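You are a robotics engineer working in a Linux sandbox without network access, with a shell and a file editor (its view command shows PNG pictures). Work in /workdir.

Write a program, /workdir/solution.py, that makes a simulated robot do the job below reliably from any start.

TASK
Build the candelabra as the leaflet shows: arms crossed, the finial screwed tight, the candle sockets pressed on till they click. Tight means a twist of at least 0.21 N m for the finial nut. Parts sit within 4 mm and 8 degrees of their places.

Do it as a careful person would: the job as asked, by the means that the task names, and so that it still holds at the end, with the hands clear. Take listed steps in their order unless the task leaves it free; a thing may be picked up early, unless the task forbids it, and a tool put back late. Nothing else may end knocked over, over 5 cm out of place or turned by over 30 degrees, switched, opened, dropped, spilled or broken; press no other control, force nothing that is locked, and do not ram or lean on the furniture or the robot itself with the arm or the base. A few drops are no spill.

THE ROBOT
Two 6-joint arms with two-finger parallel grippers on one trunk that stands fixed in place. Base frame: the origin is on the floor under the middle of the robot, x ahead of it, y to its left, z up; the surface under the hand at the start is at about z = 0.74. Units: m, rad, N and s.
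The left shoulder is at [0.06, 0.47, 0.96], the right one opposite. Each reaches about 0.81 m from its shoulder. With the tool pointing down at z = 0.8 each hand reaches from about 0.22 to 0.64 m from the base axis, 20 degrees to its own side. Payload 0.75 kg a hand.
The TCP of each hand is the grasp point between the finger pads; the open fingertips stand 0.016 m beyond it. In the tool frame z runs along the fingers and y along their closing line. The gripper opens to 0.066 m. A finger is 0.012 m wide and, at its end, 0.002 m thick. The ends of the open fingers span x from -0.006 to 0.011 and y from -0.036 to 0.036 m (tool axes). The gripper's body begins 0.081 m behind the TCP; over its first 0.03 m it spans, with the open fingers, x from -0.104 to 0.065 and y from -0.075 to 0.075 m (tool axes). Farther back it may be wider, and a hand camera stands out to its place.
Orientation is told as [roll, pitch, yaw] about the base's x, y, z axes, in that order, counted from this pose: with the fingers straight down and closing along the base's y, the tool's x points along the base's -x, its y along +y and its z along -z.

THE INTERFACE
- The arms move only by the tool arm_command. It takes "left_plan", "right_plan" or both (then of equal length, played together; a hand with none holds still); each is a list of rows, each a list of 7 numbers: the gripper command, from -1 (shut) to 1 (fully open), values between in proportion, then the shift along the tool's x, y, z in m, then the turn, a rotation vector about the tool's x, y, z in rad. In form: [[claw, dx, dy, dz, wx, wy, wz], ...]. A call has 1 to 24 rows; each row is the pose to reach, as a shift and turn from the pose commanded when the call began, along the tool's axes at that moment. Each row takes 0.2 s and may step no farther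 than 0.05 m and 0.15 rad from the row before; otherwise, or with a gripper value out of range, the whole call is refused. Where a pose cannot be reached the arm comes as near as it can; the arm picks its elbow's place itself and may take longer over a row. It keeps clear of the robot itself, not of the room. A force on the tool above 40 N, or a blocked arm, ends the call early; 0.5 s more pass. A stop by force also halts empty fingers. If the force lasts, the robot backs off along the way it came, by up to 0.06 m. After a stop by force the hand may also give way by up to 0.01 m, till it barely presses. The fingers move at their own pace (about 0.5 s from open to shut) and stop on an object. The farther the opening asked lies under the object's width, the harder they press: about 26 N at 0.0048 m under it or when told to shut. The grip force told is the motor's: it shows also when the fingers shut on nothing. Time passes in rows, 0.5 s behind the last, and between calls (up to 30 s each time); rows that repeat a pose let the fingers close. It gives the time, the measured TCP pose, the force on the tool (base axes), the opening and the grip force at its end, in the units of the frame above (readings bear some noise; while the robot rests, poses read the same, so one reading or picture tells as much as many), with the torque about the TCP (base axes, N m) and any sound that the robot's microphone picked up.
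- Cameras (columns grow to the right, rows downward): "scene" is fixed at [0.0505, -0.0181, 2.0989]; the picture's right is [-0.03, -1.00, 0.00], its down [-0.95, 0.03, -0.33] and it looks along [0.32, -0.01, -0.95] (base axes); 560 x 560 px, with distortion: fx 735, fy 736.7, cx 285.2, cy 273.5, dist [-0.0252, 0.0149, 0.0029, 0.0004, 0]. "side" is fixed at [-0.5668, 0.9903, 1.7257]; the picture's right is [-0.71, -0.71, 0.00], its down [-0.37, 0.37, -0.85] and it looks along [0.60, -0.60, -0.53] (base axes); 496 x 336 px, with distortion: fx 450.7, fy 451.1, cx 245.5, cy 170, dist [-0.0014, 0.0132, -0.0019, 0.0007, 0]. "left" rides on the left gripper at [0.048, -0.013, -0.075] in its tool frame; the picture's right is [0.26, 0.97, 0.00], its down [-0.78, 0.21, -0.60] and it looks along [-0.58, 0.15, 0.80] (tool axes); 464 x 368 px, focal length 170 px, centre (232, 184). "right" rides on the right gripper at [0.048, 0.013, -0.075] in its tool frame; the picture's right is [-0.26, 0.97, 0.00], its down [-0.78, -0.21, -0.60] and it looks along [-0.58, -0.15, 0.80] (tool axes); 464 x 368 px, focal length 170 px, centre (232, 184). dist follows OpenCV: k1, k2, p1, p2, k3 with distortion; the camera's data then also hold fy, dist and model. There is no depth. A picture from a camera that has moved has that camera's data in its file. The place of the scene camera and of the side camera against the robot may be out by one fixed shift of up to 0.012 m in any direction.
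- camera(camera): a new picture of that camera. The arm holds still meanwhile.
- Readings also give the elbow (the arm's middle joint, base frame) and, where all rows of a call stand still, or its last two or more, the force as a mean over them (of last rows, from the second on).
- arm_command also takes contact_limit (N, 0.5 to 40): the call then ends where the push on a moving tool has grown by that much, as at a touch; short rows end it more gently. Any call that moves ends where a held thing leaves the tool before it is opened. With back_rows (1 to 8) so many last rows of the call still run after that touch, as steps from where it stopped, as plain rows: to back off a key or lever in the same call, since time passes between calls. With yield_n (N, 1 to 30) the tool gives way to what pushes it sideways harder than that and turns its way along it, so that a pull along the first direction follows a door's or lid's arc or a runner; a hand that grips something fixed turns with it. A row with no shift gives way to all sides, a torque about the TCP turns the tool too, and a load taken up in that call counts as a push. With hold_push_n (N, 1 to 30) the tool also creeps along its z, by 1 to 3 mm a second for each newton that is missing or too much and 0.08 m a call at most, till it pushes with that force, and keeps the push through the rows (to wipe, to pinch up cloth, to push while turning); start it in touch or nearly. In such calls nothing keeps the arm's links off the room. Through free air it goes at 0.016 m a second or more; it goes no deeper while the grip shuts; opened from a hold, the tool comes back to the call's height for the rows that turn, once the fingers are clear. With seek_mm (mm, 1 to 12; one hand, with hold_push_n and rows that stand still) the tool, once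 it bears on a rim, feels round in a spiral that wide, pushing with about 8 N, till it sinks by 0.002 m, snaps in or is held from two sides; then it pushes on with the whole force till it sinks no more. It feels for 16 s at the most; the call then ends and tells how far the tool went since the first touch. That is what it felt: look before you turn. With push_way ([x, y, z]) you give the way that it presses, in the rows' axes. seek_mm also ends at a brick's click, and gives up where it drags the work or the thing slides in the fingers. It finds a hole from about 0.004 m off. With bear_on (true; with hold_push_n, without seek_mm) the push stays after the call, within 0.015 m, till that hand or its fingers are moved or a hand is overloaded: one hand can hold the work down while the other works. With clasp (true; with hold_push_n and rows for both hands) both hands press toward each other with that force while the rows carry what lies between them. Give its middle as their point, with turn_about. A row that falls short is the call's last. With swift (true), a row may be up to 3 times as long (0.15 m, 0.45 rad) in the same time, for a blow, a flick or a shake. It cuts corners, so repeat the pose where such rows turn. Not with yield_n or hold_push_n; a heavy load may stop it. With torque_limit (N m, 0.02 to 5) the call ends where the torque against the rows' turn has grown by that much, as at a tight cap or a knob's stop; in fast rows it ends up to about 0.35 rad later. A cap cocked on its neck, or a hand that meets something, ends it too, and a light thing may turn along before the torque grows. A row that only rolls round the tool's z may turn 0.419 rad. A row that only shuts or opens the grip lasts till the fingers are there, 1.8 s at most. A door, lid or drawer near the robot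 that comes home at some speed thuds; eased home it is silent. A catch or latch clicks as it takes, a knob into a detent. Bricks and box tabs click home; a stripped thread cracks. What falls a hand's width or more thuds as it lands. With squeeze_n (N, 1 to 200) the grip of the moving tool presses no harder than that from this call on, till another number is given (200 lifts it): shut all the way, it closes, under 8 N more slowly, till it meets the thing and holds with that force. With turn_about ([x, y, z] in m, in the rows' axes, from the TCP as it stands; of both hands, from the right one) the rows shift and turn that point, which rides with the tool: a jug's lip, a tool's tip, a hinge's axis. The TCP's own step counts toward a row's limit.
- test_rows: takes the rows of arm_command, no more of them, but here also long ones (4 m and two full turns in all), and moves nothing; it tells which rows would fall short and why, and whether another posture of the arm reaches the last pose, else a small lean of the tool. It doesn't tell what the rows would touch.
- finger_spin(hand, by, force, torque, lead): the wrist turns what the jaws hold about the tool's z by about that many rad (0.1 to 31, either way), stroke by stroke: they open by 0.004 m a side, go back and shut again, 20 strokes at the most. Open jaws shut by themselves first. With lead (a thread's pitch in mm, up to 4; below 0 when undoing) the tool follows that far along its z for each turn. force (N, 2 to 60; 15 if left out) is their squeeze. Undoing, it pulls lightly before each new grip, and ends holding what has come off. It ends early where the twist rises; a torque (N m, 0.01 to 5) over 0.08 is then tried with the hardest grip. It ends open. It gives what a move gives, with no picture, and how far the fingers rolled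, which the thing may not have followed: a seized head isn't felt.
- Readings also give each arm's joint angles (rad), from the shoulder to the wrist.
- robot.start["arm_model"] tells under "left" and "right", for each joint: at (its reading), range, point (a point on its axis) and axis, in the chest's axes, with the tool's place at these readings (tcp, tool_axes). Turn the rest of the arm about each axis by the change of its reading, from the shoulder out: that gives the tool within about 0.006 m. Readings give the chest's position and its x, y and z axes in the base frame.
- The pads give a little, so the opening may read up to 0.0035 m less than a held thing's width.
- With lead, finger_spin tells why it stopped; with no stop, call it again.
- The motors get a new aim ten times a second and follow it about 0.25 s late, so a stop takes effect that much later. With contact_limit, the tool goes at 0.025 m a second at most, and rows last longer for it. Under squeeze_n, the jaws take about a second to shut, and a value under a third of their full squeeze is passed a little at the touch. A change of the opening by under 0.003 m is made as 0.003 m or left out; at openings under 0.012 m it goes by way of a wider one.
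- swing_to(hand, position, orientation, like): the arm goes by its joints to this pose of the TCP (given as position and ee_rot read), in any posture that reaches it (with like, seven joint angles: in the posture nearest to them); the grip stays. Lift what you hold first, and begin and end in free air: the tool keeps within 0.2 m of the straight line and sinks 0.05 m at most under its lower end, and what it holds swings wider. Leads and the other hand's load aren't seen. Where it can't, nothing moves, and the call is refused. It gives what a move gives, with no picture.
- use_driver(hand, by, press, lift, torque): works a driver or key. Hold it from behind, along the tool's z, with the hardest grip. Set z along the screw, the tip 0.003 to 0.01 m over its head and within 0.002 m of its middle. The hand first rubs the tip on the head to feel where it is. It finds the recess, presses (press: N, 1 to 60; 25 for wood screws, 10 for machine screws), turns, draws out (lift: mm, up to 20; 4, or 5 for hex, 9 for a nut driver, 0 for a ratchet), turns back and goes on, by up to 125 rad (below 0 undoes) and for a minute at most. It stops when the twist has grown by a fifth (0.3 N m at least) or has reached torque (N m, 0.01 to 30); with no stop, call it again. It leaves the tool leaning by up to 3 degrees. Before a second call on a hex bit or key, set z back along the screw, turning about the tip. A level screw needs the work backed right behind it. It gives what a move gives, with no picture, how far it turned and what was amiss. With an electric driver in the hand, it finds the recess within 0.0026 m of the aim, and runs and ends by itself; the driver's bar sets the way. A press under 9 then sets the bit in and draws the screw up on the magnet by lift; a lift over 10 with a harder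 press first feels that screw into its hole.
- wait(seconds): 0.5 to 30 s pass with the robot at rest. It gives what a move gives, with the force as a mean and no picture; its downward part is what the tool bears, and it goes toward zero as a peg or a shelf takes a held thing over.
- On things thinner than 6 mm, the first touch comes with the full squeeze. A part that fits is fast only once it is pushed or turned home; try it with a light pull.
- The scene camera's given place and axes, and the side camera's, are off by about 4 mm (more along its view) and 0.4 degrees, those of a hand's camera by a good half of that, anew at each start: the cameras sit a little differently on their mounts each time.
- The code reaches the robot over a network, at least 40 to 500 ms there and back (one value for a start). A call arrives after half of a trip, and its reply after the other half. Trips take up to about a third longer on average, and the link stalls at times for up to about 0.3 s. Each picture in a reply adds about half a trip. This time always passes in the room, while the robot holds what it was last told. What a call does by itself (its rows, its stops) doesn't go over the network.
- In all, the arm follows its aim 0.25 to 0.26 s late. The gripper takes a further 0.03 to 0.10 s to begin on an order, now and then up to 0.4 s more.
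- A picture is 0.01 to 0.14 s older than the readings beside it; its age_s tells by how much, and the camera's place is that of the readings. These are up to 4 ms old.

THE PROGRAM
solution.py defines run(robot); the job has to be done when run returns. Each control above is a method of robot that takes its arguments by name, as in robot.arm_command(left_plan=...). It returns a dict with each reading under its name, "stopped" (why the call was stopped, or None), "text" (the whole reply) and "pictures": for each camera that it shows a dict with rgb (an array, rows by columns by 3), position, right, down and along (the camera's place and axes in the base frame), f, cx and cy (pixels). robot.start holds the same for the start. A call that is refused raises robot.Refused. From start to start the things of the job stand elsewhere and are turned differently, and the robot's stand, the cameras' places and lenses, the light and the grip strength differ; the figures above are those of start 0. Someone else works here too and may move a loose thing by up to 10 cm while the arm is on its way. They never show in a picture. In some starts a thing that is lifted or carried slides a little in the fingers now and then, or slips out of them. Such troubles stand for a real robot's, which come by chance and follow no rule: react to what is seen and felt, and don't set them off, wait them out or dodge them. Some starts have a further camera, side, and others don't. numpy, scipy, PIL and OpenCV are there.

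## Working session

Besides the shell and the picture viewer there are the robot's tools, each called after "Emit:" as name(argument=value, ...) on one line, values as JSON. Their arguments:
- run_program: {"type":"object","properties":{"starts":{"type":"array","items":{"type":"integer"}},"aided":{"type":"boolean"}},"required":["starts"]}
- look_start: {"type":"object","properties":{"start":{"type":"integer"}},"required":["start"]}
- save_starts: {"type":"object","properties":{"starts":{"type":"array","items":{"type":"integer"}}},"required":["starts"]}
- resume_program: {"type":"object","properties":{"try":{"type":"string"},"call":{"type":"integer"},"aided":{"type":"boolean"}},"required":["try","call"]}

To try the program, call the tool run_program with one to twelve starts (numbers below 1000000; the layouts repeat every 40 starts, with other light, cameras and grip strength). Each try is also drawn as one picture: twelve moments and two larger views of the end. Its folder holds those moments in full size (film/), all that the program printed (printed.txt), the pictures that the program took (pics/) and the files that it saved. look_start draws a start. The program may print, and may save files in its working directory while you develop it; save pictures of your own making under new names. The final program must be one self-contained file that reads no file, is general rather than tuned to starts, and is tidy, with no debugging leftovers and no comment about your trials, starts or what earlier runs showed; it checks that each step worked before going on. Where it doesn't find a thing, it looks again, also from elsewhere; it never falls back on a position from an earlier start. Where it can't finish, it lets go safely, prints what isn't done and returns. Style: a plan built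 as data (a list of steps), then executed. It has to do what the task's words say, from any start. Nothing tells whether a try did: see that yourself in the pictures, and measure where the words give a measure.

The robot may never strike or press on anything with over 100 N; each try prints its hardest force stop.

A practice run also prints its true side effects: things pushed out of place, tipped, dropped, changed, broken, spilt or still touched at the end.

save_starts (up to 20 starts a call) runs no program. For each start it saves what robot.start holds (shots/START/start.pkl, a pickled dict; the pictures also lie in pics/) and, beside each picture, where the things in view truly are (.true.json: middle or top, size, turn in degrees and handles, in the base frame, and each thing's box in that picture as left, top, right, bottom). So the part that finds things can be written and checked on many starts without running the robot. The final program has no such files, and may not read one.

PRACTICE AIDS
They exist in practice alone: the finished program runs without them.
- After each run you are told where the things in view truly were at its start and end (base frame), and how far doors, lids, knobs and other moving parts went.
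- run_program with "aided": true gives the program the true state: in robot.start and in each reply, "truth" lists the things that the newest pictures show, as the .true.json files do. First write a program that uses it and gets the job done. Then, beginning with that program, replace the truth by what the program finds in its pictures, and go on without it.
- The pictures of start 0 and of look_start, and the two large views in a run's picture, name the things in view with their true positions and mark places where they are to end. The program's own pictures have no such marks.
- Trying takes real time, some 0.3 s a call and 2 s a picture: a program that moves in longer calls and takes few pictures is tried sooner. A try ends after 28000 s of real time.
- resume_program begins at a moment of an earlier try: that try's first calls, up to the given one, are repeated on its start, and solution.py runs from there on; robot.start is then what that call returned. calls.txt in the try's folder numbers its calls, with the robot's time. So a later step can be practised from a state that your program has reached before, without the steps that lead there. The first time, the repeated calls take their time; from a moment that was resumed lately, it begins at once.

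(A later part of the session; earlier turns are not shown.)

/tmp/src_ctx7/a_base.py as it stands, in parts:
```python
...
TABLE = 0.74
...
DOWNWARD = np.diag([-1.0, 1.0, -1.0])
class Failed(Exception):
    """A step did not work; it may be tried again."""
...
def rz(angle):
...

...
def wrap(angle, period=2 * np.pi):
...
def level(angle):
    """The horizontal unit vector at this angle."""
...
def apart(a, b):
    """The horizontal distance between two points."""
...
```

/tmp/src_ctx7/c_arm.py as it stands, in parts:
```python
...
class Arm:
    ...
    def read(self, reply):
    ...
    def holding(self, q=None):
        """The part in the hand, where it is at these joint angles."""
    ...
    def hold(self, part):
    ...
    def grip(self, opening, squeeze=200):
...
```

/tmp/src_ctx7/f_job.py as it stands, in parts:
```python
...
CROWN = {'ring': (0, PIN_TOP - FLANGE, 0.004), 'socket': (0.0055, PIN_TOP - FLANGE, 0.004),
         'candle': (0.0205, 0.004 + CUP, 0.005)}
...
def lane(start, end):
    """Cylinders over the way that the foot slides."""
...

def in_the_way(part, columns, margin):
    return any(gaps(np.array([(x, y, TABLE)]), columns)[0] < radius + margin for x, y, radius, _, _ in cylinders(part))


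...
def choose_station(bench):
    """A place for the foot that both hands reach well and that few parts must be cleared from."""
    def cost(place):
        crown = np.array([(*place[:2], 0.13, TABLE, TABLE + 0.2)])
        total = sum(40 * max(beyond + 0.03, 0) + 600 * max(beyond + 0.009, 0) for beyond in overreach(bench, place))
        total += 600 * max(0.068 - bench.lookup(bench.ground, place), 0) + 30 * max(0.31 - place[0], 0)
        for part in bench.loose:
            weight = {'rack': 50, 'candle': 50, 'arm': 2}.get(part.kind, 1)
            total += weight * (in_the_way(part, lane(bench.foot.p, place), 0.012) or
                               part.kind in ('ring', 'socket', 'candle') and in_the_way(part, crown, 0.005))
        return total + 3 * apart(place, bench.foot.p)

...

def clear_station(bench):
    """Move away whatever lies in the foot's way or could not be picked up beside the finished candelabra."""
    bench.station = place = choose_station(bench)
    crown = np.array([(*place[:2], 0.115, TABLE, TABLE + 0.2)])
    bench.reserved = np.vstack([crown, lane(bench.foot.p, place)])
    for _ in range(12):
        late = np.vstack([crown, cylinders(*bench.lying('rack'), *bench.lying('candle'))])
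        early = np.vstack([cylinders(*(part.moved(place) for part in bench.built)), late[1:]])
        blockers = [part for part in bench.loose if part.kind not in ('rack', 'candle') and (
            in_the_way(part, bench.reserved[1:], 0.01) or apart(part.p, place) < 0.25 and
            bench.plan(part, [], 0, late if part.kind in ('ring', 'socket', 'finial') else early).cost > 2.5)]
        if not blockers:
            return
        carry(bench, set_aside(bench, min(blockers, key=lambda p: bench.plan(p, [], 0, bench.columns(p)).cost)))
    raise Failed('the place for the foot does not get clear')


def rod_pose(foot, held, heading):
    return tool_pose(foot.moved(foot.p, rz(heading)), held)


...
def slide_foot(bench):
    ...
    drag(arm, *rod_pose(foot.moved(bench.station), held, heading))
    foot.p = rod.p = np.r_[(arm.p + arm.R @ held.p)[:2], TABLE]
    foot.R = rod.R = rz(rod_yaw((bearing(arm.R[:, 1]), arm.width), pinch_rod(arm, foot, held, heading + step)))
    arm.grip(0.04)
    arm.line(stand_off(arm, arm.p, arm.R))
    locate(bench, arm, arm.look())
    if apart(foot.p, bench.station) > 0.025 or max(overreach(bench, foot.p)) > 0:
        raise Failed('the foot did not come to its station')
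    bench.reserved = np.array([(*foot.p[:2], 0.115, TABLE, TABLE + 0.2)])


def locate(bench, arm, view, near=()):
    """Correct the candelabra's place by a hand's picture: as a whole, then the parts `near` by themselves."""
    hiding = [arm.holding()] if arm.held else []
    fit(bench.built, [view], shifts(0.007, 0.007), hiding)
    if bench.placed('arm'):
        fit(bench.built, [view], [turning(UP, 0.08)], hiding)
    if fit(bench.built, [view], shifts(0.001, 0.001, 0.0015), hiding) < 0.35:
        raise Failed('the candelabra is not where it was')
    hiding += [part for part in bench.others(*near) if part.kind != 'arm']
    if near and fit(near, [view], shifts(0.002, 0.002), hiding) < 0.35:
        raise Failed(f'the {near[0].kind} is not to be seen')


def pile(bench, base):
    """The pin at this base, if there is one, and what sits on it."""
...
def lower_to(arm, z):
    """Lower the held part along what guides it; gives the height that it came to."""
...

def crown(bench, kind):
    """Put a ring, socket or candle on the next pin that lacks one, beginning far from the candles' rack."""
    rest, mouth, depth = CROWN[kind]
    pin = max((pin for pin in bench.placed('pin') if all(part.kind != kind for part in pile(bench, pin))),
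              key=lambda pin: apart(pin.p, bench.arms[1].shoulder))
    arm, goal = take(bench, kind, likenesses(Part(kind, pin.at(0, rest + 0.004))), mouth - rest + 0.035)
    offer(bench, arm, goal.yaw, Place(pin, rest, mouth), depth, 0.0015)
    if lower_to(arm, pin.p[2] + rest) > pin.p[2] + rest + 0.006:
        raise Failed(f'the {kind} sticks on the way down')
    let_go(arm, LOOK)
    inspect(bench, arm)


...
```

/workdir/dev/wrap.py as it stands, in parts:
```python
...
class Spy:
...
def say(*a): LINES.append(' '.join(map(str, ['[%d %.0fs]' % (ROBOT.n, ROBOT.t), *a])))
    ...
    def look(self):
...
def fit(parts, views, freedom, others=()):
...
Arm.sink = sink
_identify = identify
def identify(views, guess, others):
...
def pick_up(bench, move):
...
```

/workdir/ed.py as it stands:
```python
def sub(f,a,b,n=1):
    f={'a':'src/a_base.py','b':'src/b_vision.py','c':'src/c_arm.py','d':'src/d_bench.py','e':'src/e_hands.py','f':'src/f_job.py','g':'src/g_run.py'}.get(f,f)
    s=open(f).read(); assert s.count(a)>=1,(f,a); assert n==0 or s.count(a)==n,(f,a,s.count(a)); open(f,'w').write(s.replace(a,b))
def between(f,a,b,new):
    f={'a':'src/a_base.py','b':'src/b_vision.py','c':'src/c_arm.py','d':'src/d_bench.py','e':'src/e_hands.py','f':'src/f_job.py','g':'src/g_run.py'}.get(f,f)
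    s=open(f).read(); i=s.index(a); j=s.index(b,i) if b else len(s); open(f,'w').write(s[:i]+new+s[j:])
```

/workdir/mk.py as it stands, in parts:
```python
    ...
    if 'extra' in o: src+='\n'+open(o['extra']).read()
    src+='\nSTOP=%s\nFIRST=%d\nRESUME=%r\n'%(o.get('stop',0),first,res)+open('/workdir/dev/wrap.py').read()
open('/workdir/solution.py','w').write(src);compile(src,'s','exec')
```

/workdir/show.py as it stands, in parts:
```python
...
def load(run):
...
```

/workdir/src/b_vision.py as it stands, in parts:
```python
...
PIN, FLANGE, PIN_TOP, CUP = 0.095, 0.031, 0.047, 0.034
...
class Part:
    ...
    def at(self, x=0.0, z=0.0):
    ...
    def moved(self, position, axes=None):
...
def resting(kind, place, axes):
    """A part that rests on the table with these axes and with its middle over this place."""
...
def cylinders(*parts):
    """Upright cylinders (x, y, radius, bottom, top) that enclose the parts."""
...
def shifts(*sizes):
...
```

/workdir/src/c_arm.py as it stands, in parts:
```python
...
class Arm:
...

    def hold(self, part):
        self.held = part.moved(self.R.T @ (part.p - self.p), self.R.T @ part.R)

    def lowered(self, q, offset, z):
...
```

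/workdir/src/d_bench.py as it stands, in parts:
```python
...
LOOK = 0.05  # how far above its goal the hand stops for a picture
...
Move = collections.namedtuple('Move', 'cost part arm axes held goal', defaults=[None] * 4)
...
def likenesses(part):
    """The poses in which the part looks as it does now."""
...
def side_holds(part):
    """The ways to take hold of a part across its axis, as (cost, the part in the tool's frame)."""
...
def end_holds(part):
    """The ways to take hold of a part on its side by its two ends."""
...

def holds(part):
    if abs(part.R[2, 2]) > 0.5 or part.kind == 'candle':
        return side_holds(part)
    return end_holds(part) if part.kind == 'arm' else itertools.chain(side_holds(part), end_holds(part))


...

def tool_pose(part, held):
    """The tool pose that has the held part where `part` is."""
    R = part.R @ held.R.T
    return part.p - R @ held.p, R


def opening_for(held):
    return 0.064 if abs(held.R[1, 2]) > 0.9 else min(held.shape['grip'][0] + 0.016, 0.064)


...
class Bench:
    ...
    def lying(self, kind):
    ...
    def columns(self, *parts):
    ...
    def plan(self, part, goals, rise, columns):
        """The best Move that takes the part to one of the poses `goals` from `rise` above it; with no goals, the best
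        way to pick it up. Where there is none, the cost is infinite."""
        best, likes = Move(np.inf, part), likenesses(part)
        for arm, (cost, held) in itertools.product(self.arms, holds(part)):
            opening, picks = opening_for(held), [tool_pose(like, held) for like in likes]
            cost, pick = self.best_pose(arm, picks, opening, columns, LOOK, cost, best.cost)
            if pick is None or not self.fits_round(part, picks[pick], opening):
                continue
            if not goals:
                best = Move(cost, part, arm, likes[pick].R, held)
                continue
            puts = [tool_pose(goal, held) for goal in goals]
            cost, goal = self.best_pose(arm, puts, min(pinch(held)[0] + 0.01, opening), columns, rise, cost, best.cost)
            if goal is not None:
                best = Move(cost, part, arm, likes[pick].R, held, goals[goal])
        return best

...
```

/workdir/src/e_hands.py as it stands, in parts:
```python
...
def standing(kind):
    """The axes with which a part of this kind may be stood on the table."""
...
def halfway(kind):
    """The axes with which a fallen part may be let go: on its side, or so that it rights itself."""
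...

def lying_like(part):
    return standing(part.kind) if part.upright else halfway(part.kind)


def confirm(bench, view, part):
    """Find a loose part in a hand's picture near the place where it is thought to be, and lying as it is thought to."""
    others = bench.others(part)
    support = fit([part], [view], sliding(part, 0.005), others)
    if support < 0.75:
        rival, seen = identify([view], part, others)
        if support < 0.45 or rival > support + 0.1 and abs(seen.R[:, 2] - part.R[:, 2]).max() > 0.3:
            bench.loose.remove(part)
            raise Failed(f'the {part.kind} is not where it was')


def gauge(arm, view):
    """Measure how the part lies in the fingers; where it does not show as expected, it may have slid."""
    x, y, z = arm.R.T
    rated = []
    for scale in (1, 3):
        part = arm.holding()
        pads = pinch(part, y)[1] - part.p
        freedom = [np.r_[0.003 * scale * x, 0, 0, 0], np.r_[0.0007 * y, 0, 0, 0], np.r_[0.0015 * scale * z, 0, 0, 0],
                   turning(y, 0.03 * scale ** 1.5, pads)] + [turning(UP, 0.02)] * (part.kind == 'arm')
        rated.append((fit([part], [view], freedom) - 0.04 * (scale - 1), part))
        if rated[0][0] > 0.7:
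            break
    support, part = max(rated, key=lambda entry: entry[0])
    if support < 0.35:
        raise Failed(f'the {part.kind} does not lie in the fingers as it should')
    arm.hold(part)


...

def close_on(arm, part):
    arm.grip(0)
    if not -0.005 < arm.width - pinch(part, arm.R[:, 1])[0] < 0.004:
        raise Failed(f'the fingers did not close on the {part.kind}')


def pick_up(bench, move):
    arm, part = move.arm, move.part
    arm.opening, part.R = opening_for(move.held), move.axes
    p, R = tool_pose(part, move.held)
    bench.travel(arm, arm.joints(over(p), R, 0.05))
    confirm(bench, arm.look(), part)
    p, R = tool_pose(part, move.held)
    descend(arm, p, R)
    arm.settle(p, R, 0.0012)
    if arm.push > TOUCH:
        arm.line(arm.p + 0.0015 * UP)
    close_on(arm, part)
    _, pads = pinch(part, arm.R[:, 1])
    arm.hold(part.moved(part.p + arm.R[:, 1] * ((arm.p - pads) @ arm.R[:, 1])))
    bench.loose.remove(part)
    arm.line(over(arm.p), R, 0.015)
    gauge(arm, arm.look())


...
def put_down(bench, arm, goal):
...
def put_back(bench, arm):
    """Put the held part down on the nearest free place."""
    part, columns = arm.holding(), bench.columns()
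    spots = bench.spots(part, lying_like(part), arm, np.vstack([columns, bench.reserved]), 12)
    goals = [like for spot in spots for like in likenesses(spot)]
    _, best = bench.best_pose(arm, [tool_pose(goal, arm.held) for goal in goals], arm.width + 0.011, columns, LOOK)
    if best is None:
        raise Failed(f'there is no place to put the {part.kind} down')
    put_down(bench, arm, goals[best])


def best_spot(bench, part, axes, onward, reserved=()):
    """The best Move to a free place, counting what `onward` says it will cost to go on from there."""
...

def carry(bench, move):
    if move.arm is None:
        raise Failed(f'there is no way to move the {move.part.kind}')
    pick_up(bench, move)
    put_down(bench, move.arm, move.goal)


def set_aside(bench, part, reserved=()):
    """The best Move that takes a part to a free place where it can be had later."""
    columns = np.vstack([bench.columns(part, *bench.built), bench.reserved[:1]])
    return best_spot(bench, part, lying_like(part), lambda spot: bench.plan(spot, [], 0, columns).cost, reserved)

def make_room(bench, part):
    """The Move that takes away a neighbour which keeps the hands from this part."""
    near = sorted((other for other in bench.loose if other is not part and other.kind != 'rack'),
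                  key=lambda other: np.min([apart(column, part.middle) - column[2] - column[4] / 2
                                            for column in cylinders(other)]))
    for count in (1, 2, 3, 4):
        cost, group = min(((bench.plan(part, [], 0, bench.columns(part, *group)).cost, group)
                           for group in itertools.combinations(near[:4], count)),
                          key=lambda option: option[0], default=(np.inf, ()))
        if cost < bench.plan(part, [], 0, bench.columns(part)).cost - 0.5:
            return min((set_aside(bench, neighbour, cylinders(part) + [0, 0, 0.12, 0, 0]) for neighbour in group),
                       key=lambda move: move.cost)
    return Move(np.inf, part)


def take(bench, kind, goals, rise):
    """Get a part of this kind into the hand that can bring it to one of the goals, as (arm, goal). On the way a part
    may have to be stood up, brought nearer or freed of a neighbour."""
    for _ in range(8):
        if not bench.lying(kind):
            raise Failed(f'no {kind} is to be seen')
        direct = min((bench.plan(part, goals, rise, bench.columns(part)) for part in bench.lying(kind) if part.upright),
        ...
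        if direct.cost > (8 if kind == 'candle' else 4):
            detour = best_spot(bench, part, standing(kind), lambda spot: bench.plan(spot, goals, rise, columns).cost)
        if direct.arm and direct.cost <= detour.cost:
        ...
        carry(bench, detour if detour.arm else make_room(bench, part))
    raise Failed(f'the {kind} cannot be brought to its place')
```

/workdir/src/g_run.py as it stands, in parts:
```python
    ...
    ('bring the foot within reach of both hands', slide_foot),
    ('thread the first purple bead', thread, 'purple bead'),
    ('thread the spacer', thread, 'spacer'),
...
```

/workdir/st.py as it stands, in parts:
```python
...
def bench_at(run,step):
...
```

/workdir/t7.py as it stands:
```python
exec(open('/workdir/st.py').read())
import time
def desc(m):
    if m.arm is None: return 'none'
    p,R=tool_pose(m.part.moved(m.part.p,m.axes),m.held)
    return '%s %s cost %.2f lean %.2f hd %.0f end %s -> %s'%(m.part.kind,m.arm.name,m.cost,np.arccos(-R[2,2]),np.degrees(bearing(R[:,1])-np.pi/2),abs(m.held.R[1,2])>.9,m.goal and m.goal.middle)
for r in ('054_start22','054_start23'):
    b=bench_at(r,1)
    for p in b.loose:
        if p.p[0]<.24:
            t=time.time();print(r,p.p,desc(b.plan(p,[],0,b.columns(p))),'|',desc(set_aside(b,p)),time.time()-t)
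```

```bash
cd /workdir && cp -r src /tmp/src_ctx8 && cat > /tmp/e1.py <<'E'
from ed import *
between('d','def holds(part):','def tool_pose','''def holds(part, exact=False):
    """All ways to take hold of a part. An arm may be taken beside its hub where it need not be put down exactly."""
    if abs(part.R[2, 2]) < 0.5 and part.kind != 'candle':
        yield from end_holds(part)
    if part.upright or part.kind != 'arm':
        yield from side_holds(part)
    if part.upright and part.kind == 'arm' and not exact:
        yield from ((3.0, part.moved([x, 0, 0.018], DOWNWARD)) for x in (-0.04, 0.04))


def pinch(held):
    """How wide a held part is between the fingers, and its point between their pads."""
    (width, height, _), x = held.shape['grip'], -held.p @ held.R[:, 0]
    if abs(held.R[1, 2]) > 0.9:
        return held.shape['body'][0][2], held.middle
    return (0.011, held.at(x, height)) if held.kind == 'arm' and abs(x) > 0.025 else (width, held.at(0, height))


''')
sub('d',"return 0.064 if abs(held.R[1, 2]) > 0.9 else min(held.shape['grip'][0] + 0.016, 0.064)","return 0.064 if abs(held.R[1, 2]) > 0.9 else min(pinch(held)[0] + 0.016, 0.064)")
sub('d',"""        best, likes = Move(np.inf, part), likenesses(part)
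        for arm, (cost, held) in itertools.product(self.arms, holds(part)):""","""        best, likes = Move(np.inf, part), likenesses(part)
        for arm, (cost, held) in itertools.product(self.arms, holds(part, rise != LOOK)):""")
sub('e',"""        pads = pinch(part, y)[1] - part.p
""","""        pads = arm.R @ (pinch(arm.held)[1] - arm.held.p)
""")
sub('e',"""def close_on(arm, part):
    arm.grip(0)
    if not -0.005 < arm.width - pinch(part, arm.R[:, 1])[0] < 0.004:
        raise Failed(f'the fingers did not close on the {part.kind}')
""","""def close_on(arm, part):
    arm.grip(0)
    if not -0.005 < arm.width - pinch(arm.relative(part))[0] < 0.004:
        raise Failed(f'the fingers did not close on the {part.kind}')
""")
sub('e',"""    _, pads = pinch(part, arm.R[:, 1])
    arm.hold(part.moved(part.p + arm.R[:, 1] * ((arm.p - pads) @ arm.R[:, 1])))
""","""    arm.held = arm.relative(part)
    arm.held.p[1] -= pinch(arm.held)[1][1]
""")
sub('e',"    arm.hold(part)\n","    arm.held = arm.relative(part)\n")
sub('c',"""    def hold(self, part):
        self.held = part.moved(self.R.T @ (part.p - self.p), self.R.T @ part.R)
""","""    def relative(self, part):
        \"\"\"The part in the tool's frame.\"\"\"
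        return part.moved(self.R.T @ (part.p - self.p), self.R.T @ part.R)
""")
between('e','def carry(bench, move):','def make_room','''def set_aside(bench, part, onward=None, reserved=()):
    """The best Move that stands a part on a free place from where it can go on; else one that turns it part way."""
    def later(spot):
        return bench.plan(spot, [], 0, np.vstack([bench.columns(part, *bench.built), bench.reserved[:1]])).cost

    def rising(spot):
        stood = likenesses(resting(part.kind, spot.middle, np.eye(3)))
        return 0 if 'rights' in part.shape else bench.plan(spot, stood, LOOK, bench.columns(part)).cost + 2

    move = best_spot(bench, part, standing(part.kind), onward or later, reserved)
    if move.cost > 8 and not part.upright:
        return min(move, best_spot(bench, part, halfway(part.kind), rising, reserved), key=lambda move: move.cost)
    return move


''')
sub('e',"set_aside(bench, neighbour, cylinders(part) + [0, 0, 0.12, 0, 0]) for","set_aside(bench, neighbour, None, cylinders(part) + [0, 0, 0.12, 0, 0]) for")
sub('e','def take(bench, kind, goals, rise):','''def carry(bench, move):
    """Make a Move on the table, or else one that makes room for it."""
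    way = move if move.arm else make_room(bench, move.part)
    if way.arm is None:
        raise Failed(f'there is no way to move the {move.part.kind}')
    pick_up(bench, way)
    put_down(bench, way.arm, way.goal)


def take(bench, kind, goals, rise):''')
between('e',"            detour = best_spot(bench, part, standing(kind), lambda spot","    raise Failed(f'the {kind} cannot be",'''            detour = set_aside(bench, part, lambda spot: bench.plan(spot, goals, rise, columns).cost)
        if direct.arm and direct.cost <= detour.cost:
            pick_up(bench, direct)
            return direct.arm, direct.goal
        carry(bench, detour)
''')
between('e','def lying_like','def confirm','')
sub('e',"""    spots = bench.spots(part, lying_like(part), arm, np.vstack([columns, bench.reserved]), 12)
""","""    axes = standing(part.kind) if part.upright else halfway(part.kind)
    spots = bench.spots(part, axes, arm, np.vstack([columns, bench.reserved]), 12)
""")
E
python /tmp/e1.py; grep -n "pinch(\|\.hold(" src/*.py
```

```text
src/d_bench.py:71:def pinch(held):
src/d_bench.py:86:    return 0.064 if abs(held.R[1, 2]) > 0.9 else min(pinch(held)[0] + 0.016, 0.064)
src/d_bench.py:381:            cost, goal = self.best_pose(arm, puts, min(pinch(held)[0] + 0.01, opening), columns, rise, cost, best.cost)
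src/e_hands.py:32:        pads = arm.R @ (pinch(arm.held)[1] - arm.held.p)
src/e_hands.py:52:    if not -0.005 < arm.width - pinch(arm.relative(part))[0] < 0.004:
src/e_hands.py:69:    arm.held.p[1] -= pinch(arm.held)[1][1]
src/g_run.py:25:    if arm.held and arm.width < pinch(arm.held)[0] - 0.008:
```

```bash
cd /workdir && cat > /tmp/e2.py <<'E'
from ed import *
sub('d',"""        best, likes = Move(np.inf, part), likenesses(part)
        for arm, (cost, held) in itertools.product(self.arms, holds(part, rise != LOOK)):""","""        best, likes = Move(np.inf, part), likenesses(part)
        exact = not goals or goals[0].p[2] > TABLE + 0.05
        for arm, (cost, held) in itertools.product(self.arms, holds(part, exact)):""")
between('f','def clear_station(bench):','def rod_pose','''def clear(bench, hindered):
    """Set aside the parts for which `hindered` holds, the easiest first."""
    for _ in range(12):
        parts = [part for part in bench.loose if part.kind not in ('rack', 'candle') and hindered(part)]
        if not parts:
            return
        carry(bench, set_aside(bench, min(parts, key=lambda part: bench.plan(part, [], 0, bench.columns(part)).cost)))
    raise Failed('the place round the foot does not get clear')


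def cramped(bench, part, place, columns):
    """Whether a part near this place would be hard to pick up between these cylinders and the candles."""
    columns = np.vstack([columns, cylinders(*bench.lying('rack'), *bench.lying('candle'))])
    return apart(part.p, place) < 0.25 and bench.plan(part, [], 0, columns).cost > 2.5


def clear_lane(bench):
    """Choose the foot's station, and move away whatever lies in its way there."""
    station = choose_station(bench)
    bench.reserved = np.vstack([(*station[:2], 0.12, TABLE, TABLE + 0.2), lane(bench.foot.p, station)])
    foot = cylinders(*(part.moved(station) for part in bench.built))
    clear(bench, lambda part: in_the_way(part, bench.reserved[1:], 0.01) or cramped(bench, part, station, foot))
    return station


def clear_round(bench):
    """Move away the parts that could not be picked up from under the candelabra's arms."""
    foot = bench.foot
    arms = [(*(foot.p + reach * level(foot.yaw + k * np.pi / 2))[:2], radius, TABLE, TABLE + 0.21)
            for k in range(4) for reach, radius in ((0.03, 0.02), (0.06, 0.02), (PIN, 0.038))]
    bench.reserved = np.array([(*foot.p[:2], 0.12, TABLE, TABLE + 0.2)])
    clear(bench, lambda part: cramped(bench, part, foot.p, np.vstack(
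        [cylinders(*bench.built), *arms * (part.kind in ('ring', 'socket', 'finial'))])))


''')
sub('f',"""    clear_station(bench)
    (foot, rod), options = bench.built, []
""","""    station = clear_lane(bench)
    (foot, rod), options = bench.built, []
""")
sub('f','bench.station','station',0)
sub('f',"""    bench.reserved = np.array([(*foot.p[:2], 0.115, TABLE, TABLE + 0.2)])


def locate""","""

def locate""")
sub('g',"""    ('thread the first purple bead', thread""","""    ('clear the table round the foot', clear_round),
    ('thread the first purple bead', thread""")
sub('f',"""    if lower_to(arm, pin.p[2] + rest) > pin.p[2] + rest + 0.006:
        raise Failed(f'the {kind} sticks on the way down')
""","""    if lower_to(arm, pin.p[2] + rest) > pin.p[2] + rest + 0.006 or kind == 'socket' and \\
            height_over(arm, pile(bench, pin)) > rest + 0.006:
        raise Failed(f'the {kind} sticks on the way down')
""")
sub('f','def crown(bench, kind):','''def height_over(arm, parts):
    """How high the held part is over the first of these parts, as one picture shows them both."""
    view, parts = arm.look(), [part.moved(part.p) for part in parts]
    gauge(arm, view)
    fit(parts, [view], shifts(0.003, 0.003, 0.006), [arm.holding()])
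    return arm.holding().p[2] - parts[0].p[2]


def crown(bench, kind):''')
sub('dev/wrap.py',"_identify = identify","""_height = height_over
def height_over(arm, parts):
    a = arm.holding().p[2] - parts[0].p[2]; r = _height(arm, parts); say('   height read %.1f seen %.1f' % (a * 1e3 - 5.5, r * 1e3 - 5.5)); return r
_identify = identify""")
E
python /tmp/e2.py; ./mk.py dev; cat > t13.py <<'E'
exec(open('/workdir/st.py').read())
exec(open('/workdir/t7.py').read().split('import time')[1].split('for r in')[0])
import time
b=bench_at('056_start28',1)
a=b.lying('arm')[1];a.p=np.array([.294,.029,TABLE]);a.R=rz(np.radians(167))
b.reserved=np.vstack([(.31,0,.12,TABLE,TABLE+.2),lane(b.foot.p,[.31,0,TABLE])])
m=set_aside(b,a);print(desc(m),m.held.p)
print(desc(set_aside(b,b.lying('finial')[0])))
def carry(b,m):
    print('  carry',m.part.p,desc(m));b.loose.remove(m.part);b.loose.append(m.goal)
import glob
for d in sorted(glob.glob('runs/056*')):
    b=bench_at(d[5:],2) if 2 in load(d[5:])['states'] else None
    if b: print(d,b.foot.p,np.degrees(b.foot.yaw)%90);t=time.time();clear_round(b);print(time.time()-t)
E
python t13.py
```

```text
arm left cost 3.19 lean 0.00 hd -193 end False -> [0.435 0.325 0.747] [0.04  0.    0.018]
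finial left cost 3.83 lean 0.00 hd -178 end False -> [0.405  0.175  0.7543]
runs/056_start10 [0.3482 0.0402 0.7399] 14.999999999999998
0.34960341453552246
runs/056_start22 [0.3282 0.0403 0.7404] 62.0
  carry [0.4705 0.0013 0.74  ] ring left cost 0.35 lean 0.30 hd -50 end False -> [0.525 0.28  0.747]
1.049257516860962
runs/056_start23 [0.3423 0.0211 0.7409] 85.0
0.30530476570129395
runs/056_start27 [0.3219 0.0247 0.7396] 26.0
0.23857402801513672
runs/056_start29 [0.3219 0.02   0.7401] 24.000000000000004
0.11607694625854492
runs/056_start30 [0.3233 0.0466 0.7405] 25.000000000000004
0.20841240882873535
runs/056_start31 [0.3386 0.0434 0.7395] 33.0
0.31546688079833984
runs/056_start32 [0.3347 0.0452 0.7397] 33.0
  carry [ 0.5641 -0.0486  0.74  ] ring left cost 2.05 lean 0.78 hd -40 end False -> [0.465 0.43  0.747]
1.914630651473999
runs/056_start6 [ 0.2931 -0.0219  0.7405] 47.0
0.28302907943725586
runs/056_start8 [0.309  0.028  0.7409] 58.00000000000001
0.34005188941955566
runs/056_start9 [0.3259 0.0194 0.7401] 75.0
0.25061535835266113
```

```bash
cd /workdir && cat > /tmp/e2.py <<'E'
from ed import *
between('f','def clear_round(bench):','def rod_pose','''def clear_round(bench):
    """Move away the parts that could not be picked up from under the candelabra's arms."""
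    bench.reserved = crown_over(bench.foot.p)
    clear(bench, lambda part: cramped(bench, part, bench.foot.p, bench.reserved if part.kind in (
        'ring', 'socket', 'finial') else cylinders(*bench.built)))


''')
sub('f',"bench.reserved = np.vstack([(*station[:2], 0.12, TABLE, TABLE + 0.2), lane(bench.foot.p, station)])","bench.reserved = np.vstack([crown_over(station), lane(bench.foot.p, station)])")
sub('f',"def in_the_way(","""def crown_over(place):
    \"\"\"The cylinder that the candelabra's arms and drip rings will fill.\"\"\"
    return np.array([(*place[:2], 0.122, TABLE, TABLE + 0.2)])


def in_the_way(""")
sub('f',"""        crown = np.array([(*place[:2], 0.13, TABLE, TABLE + 0.2)])
""","")
sub('f',"part.kind in ('ring', 'socket', 'candle') and in_the_way(part, crown, 0.005))","part.kind in CROWN and in_the_way(part, crown_over(place), 0.013))")
E
python /tmp/e2.py; ./mk.py dev; python t13.py
```

```text
arm left cost 3.19 lean 0.00 hd -193 end False -> [0.435 0.325 0.747] [0.04  0.    0.018]
finial left cost 3.83 lean 0.00 hd -178 end False -> [0.405  0.175  0.7543]
runs/056_start10 [0.3482 0.0402 0.7399] 14.999999999999998
0.34099340438842773
runs/056_start22 [0.3282 0.0403 0.7404] 62.0
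  carry [0.4705 0.0013 0.74  ] ring left cost 0.35 lean 0.30 hd -50 end False -> [0.525 0.28  0.747]
0.9913942813873291
runs/056_start23 [0.3423 0.0211 0.7409] 85.0
  carry [0.5378 0.0668 0.74  ] ring left cost 1.03 lean 0.60 hd 10 end False -> [0.465 0.37  0.747]
1.6289210319519043
runs/056_start27 [0.3219 0.0247 0.7396] 26.0
0.2779097557067871
runs/056_start29 [0.3219 0.02   0.7401] 24.000000000000004
0.10846662521362305
runs/056_start30 [0.3233 0.0466 0.7405] 25.000000000000004
0.18982148170471191
runs/056_start31 [0.3386 0.0434 0.7395] 33.0
0.3101818561553955
runs/056_start32 [0.3347 0.0452 0.7397] 33.0
  carry [ 0.5641 -0.0486  0.74  ] ring left cost 2.05 lean 0.78 hd -40 end False -> [0.465 0.43  0.747]
1.886296033859253
runs/056_start6 [ 0.2931 -0.0219  0.7405] 47.0
0.27477002143859863
runs/056_start8 [0.309  0.028  0.7409] 58.00000000000001
0.33570265769958496
runs/056_start9 [0.3259 0.0194 0.7401] 75.0
0.26444435119628906
```

```bash
cd /workdir && cat > an7.py <<'E'
import pickle,glob,numpy as np,sys
for f in sorted(sum((glob.glob(f'runs/{r}_*/log.pkl') for r in sys.argv[1:]),[])):
    D=pickle.load(open(f,'rb'));T={}
    for v in D['views']:
        for t in v['truth'] or []:
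            if t['name']=='candelabra foot': T['f']=t['yaw']
            if t['name']=='candelabra arm' and .85<t['centre'][2]<.875: T['a']=t['yaw']
            if t['name']=='candelabra arm' and .9<t['centre'][2]<.915: T['b']=t['yaw']
    w=lambda a:(a+45)%90-45
    if len(T)==3: print(f[5:-8],'low %+.0f top %+.0f cross %+.0f'%(w(T['a']-T['f']),w(T['b']-T['f']),w(T['b']-T['a'])),end=' | ')
E
python an7.py 046 053 054 056
```

```text
046_start1 low -1 top -2 cross -1 | 046_start2 low +1 top +3 cross +2 | 046_start4 low -1 top -1 cross +0 | 046_start5 low -1 top -1 cross +0 | 046_start6 low +3 top +3 cross +0 | 046_start7 low +0 top -1 cross -1 | 046_start8 low +2 top +9 cross +7 | 046_start9 low -2 top -2 cross +0 | 053_start10 low +0 top +0 cross +0 | 053_start11 low +0 top +0 cross +0 | 053_start12 low -1 top +1 cross +2 | 053_start13 low +2 top +1 cross -1 | 053_start14 low +0 top +0 cross +0 | 053_start15 low +0 top +3 cross +3 | 053_start3 low +0 top +2 cross +2 | 053_start4 low +1 top +1 cross +0 | 054_start16 low +0 top +0 cross +0 | 054_start17 low +0 top +2 cross +2 | 054_start18 low +1 top -5 cross -6 | 054_start19 low -1 top -2 cross -1 | 054_start20 low -1 top +2 cross +3 | 054_start21 low -1 top -2 cross -1 | 054_start24 low -1 top -2 cross -1 | 054_start25 low +0 top +0 cross +0 | 054_start26 low +0 top -1 cross -1 | 056_start10 low +0 top +0 cross +0 | 056_start22 low -1 top +0 cross +1 | 056_start23 low -1 top +1 cross +2 | 056_start27 low +1 top +0 cross -1 | 056_start29 low +0 top +0 cross +0 | 056_start30 low -1 top -1 cross +0 | 056_start31 low -1 top -1 cross +0 | 056_start32 low +0 top -1 cross -1 | 056_start6 low +1 top +1 cross +0 | 056_start8 low +0 top +0 cross +0 | 056_start9 low +1 top +0 cross -1 | 
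```

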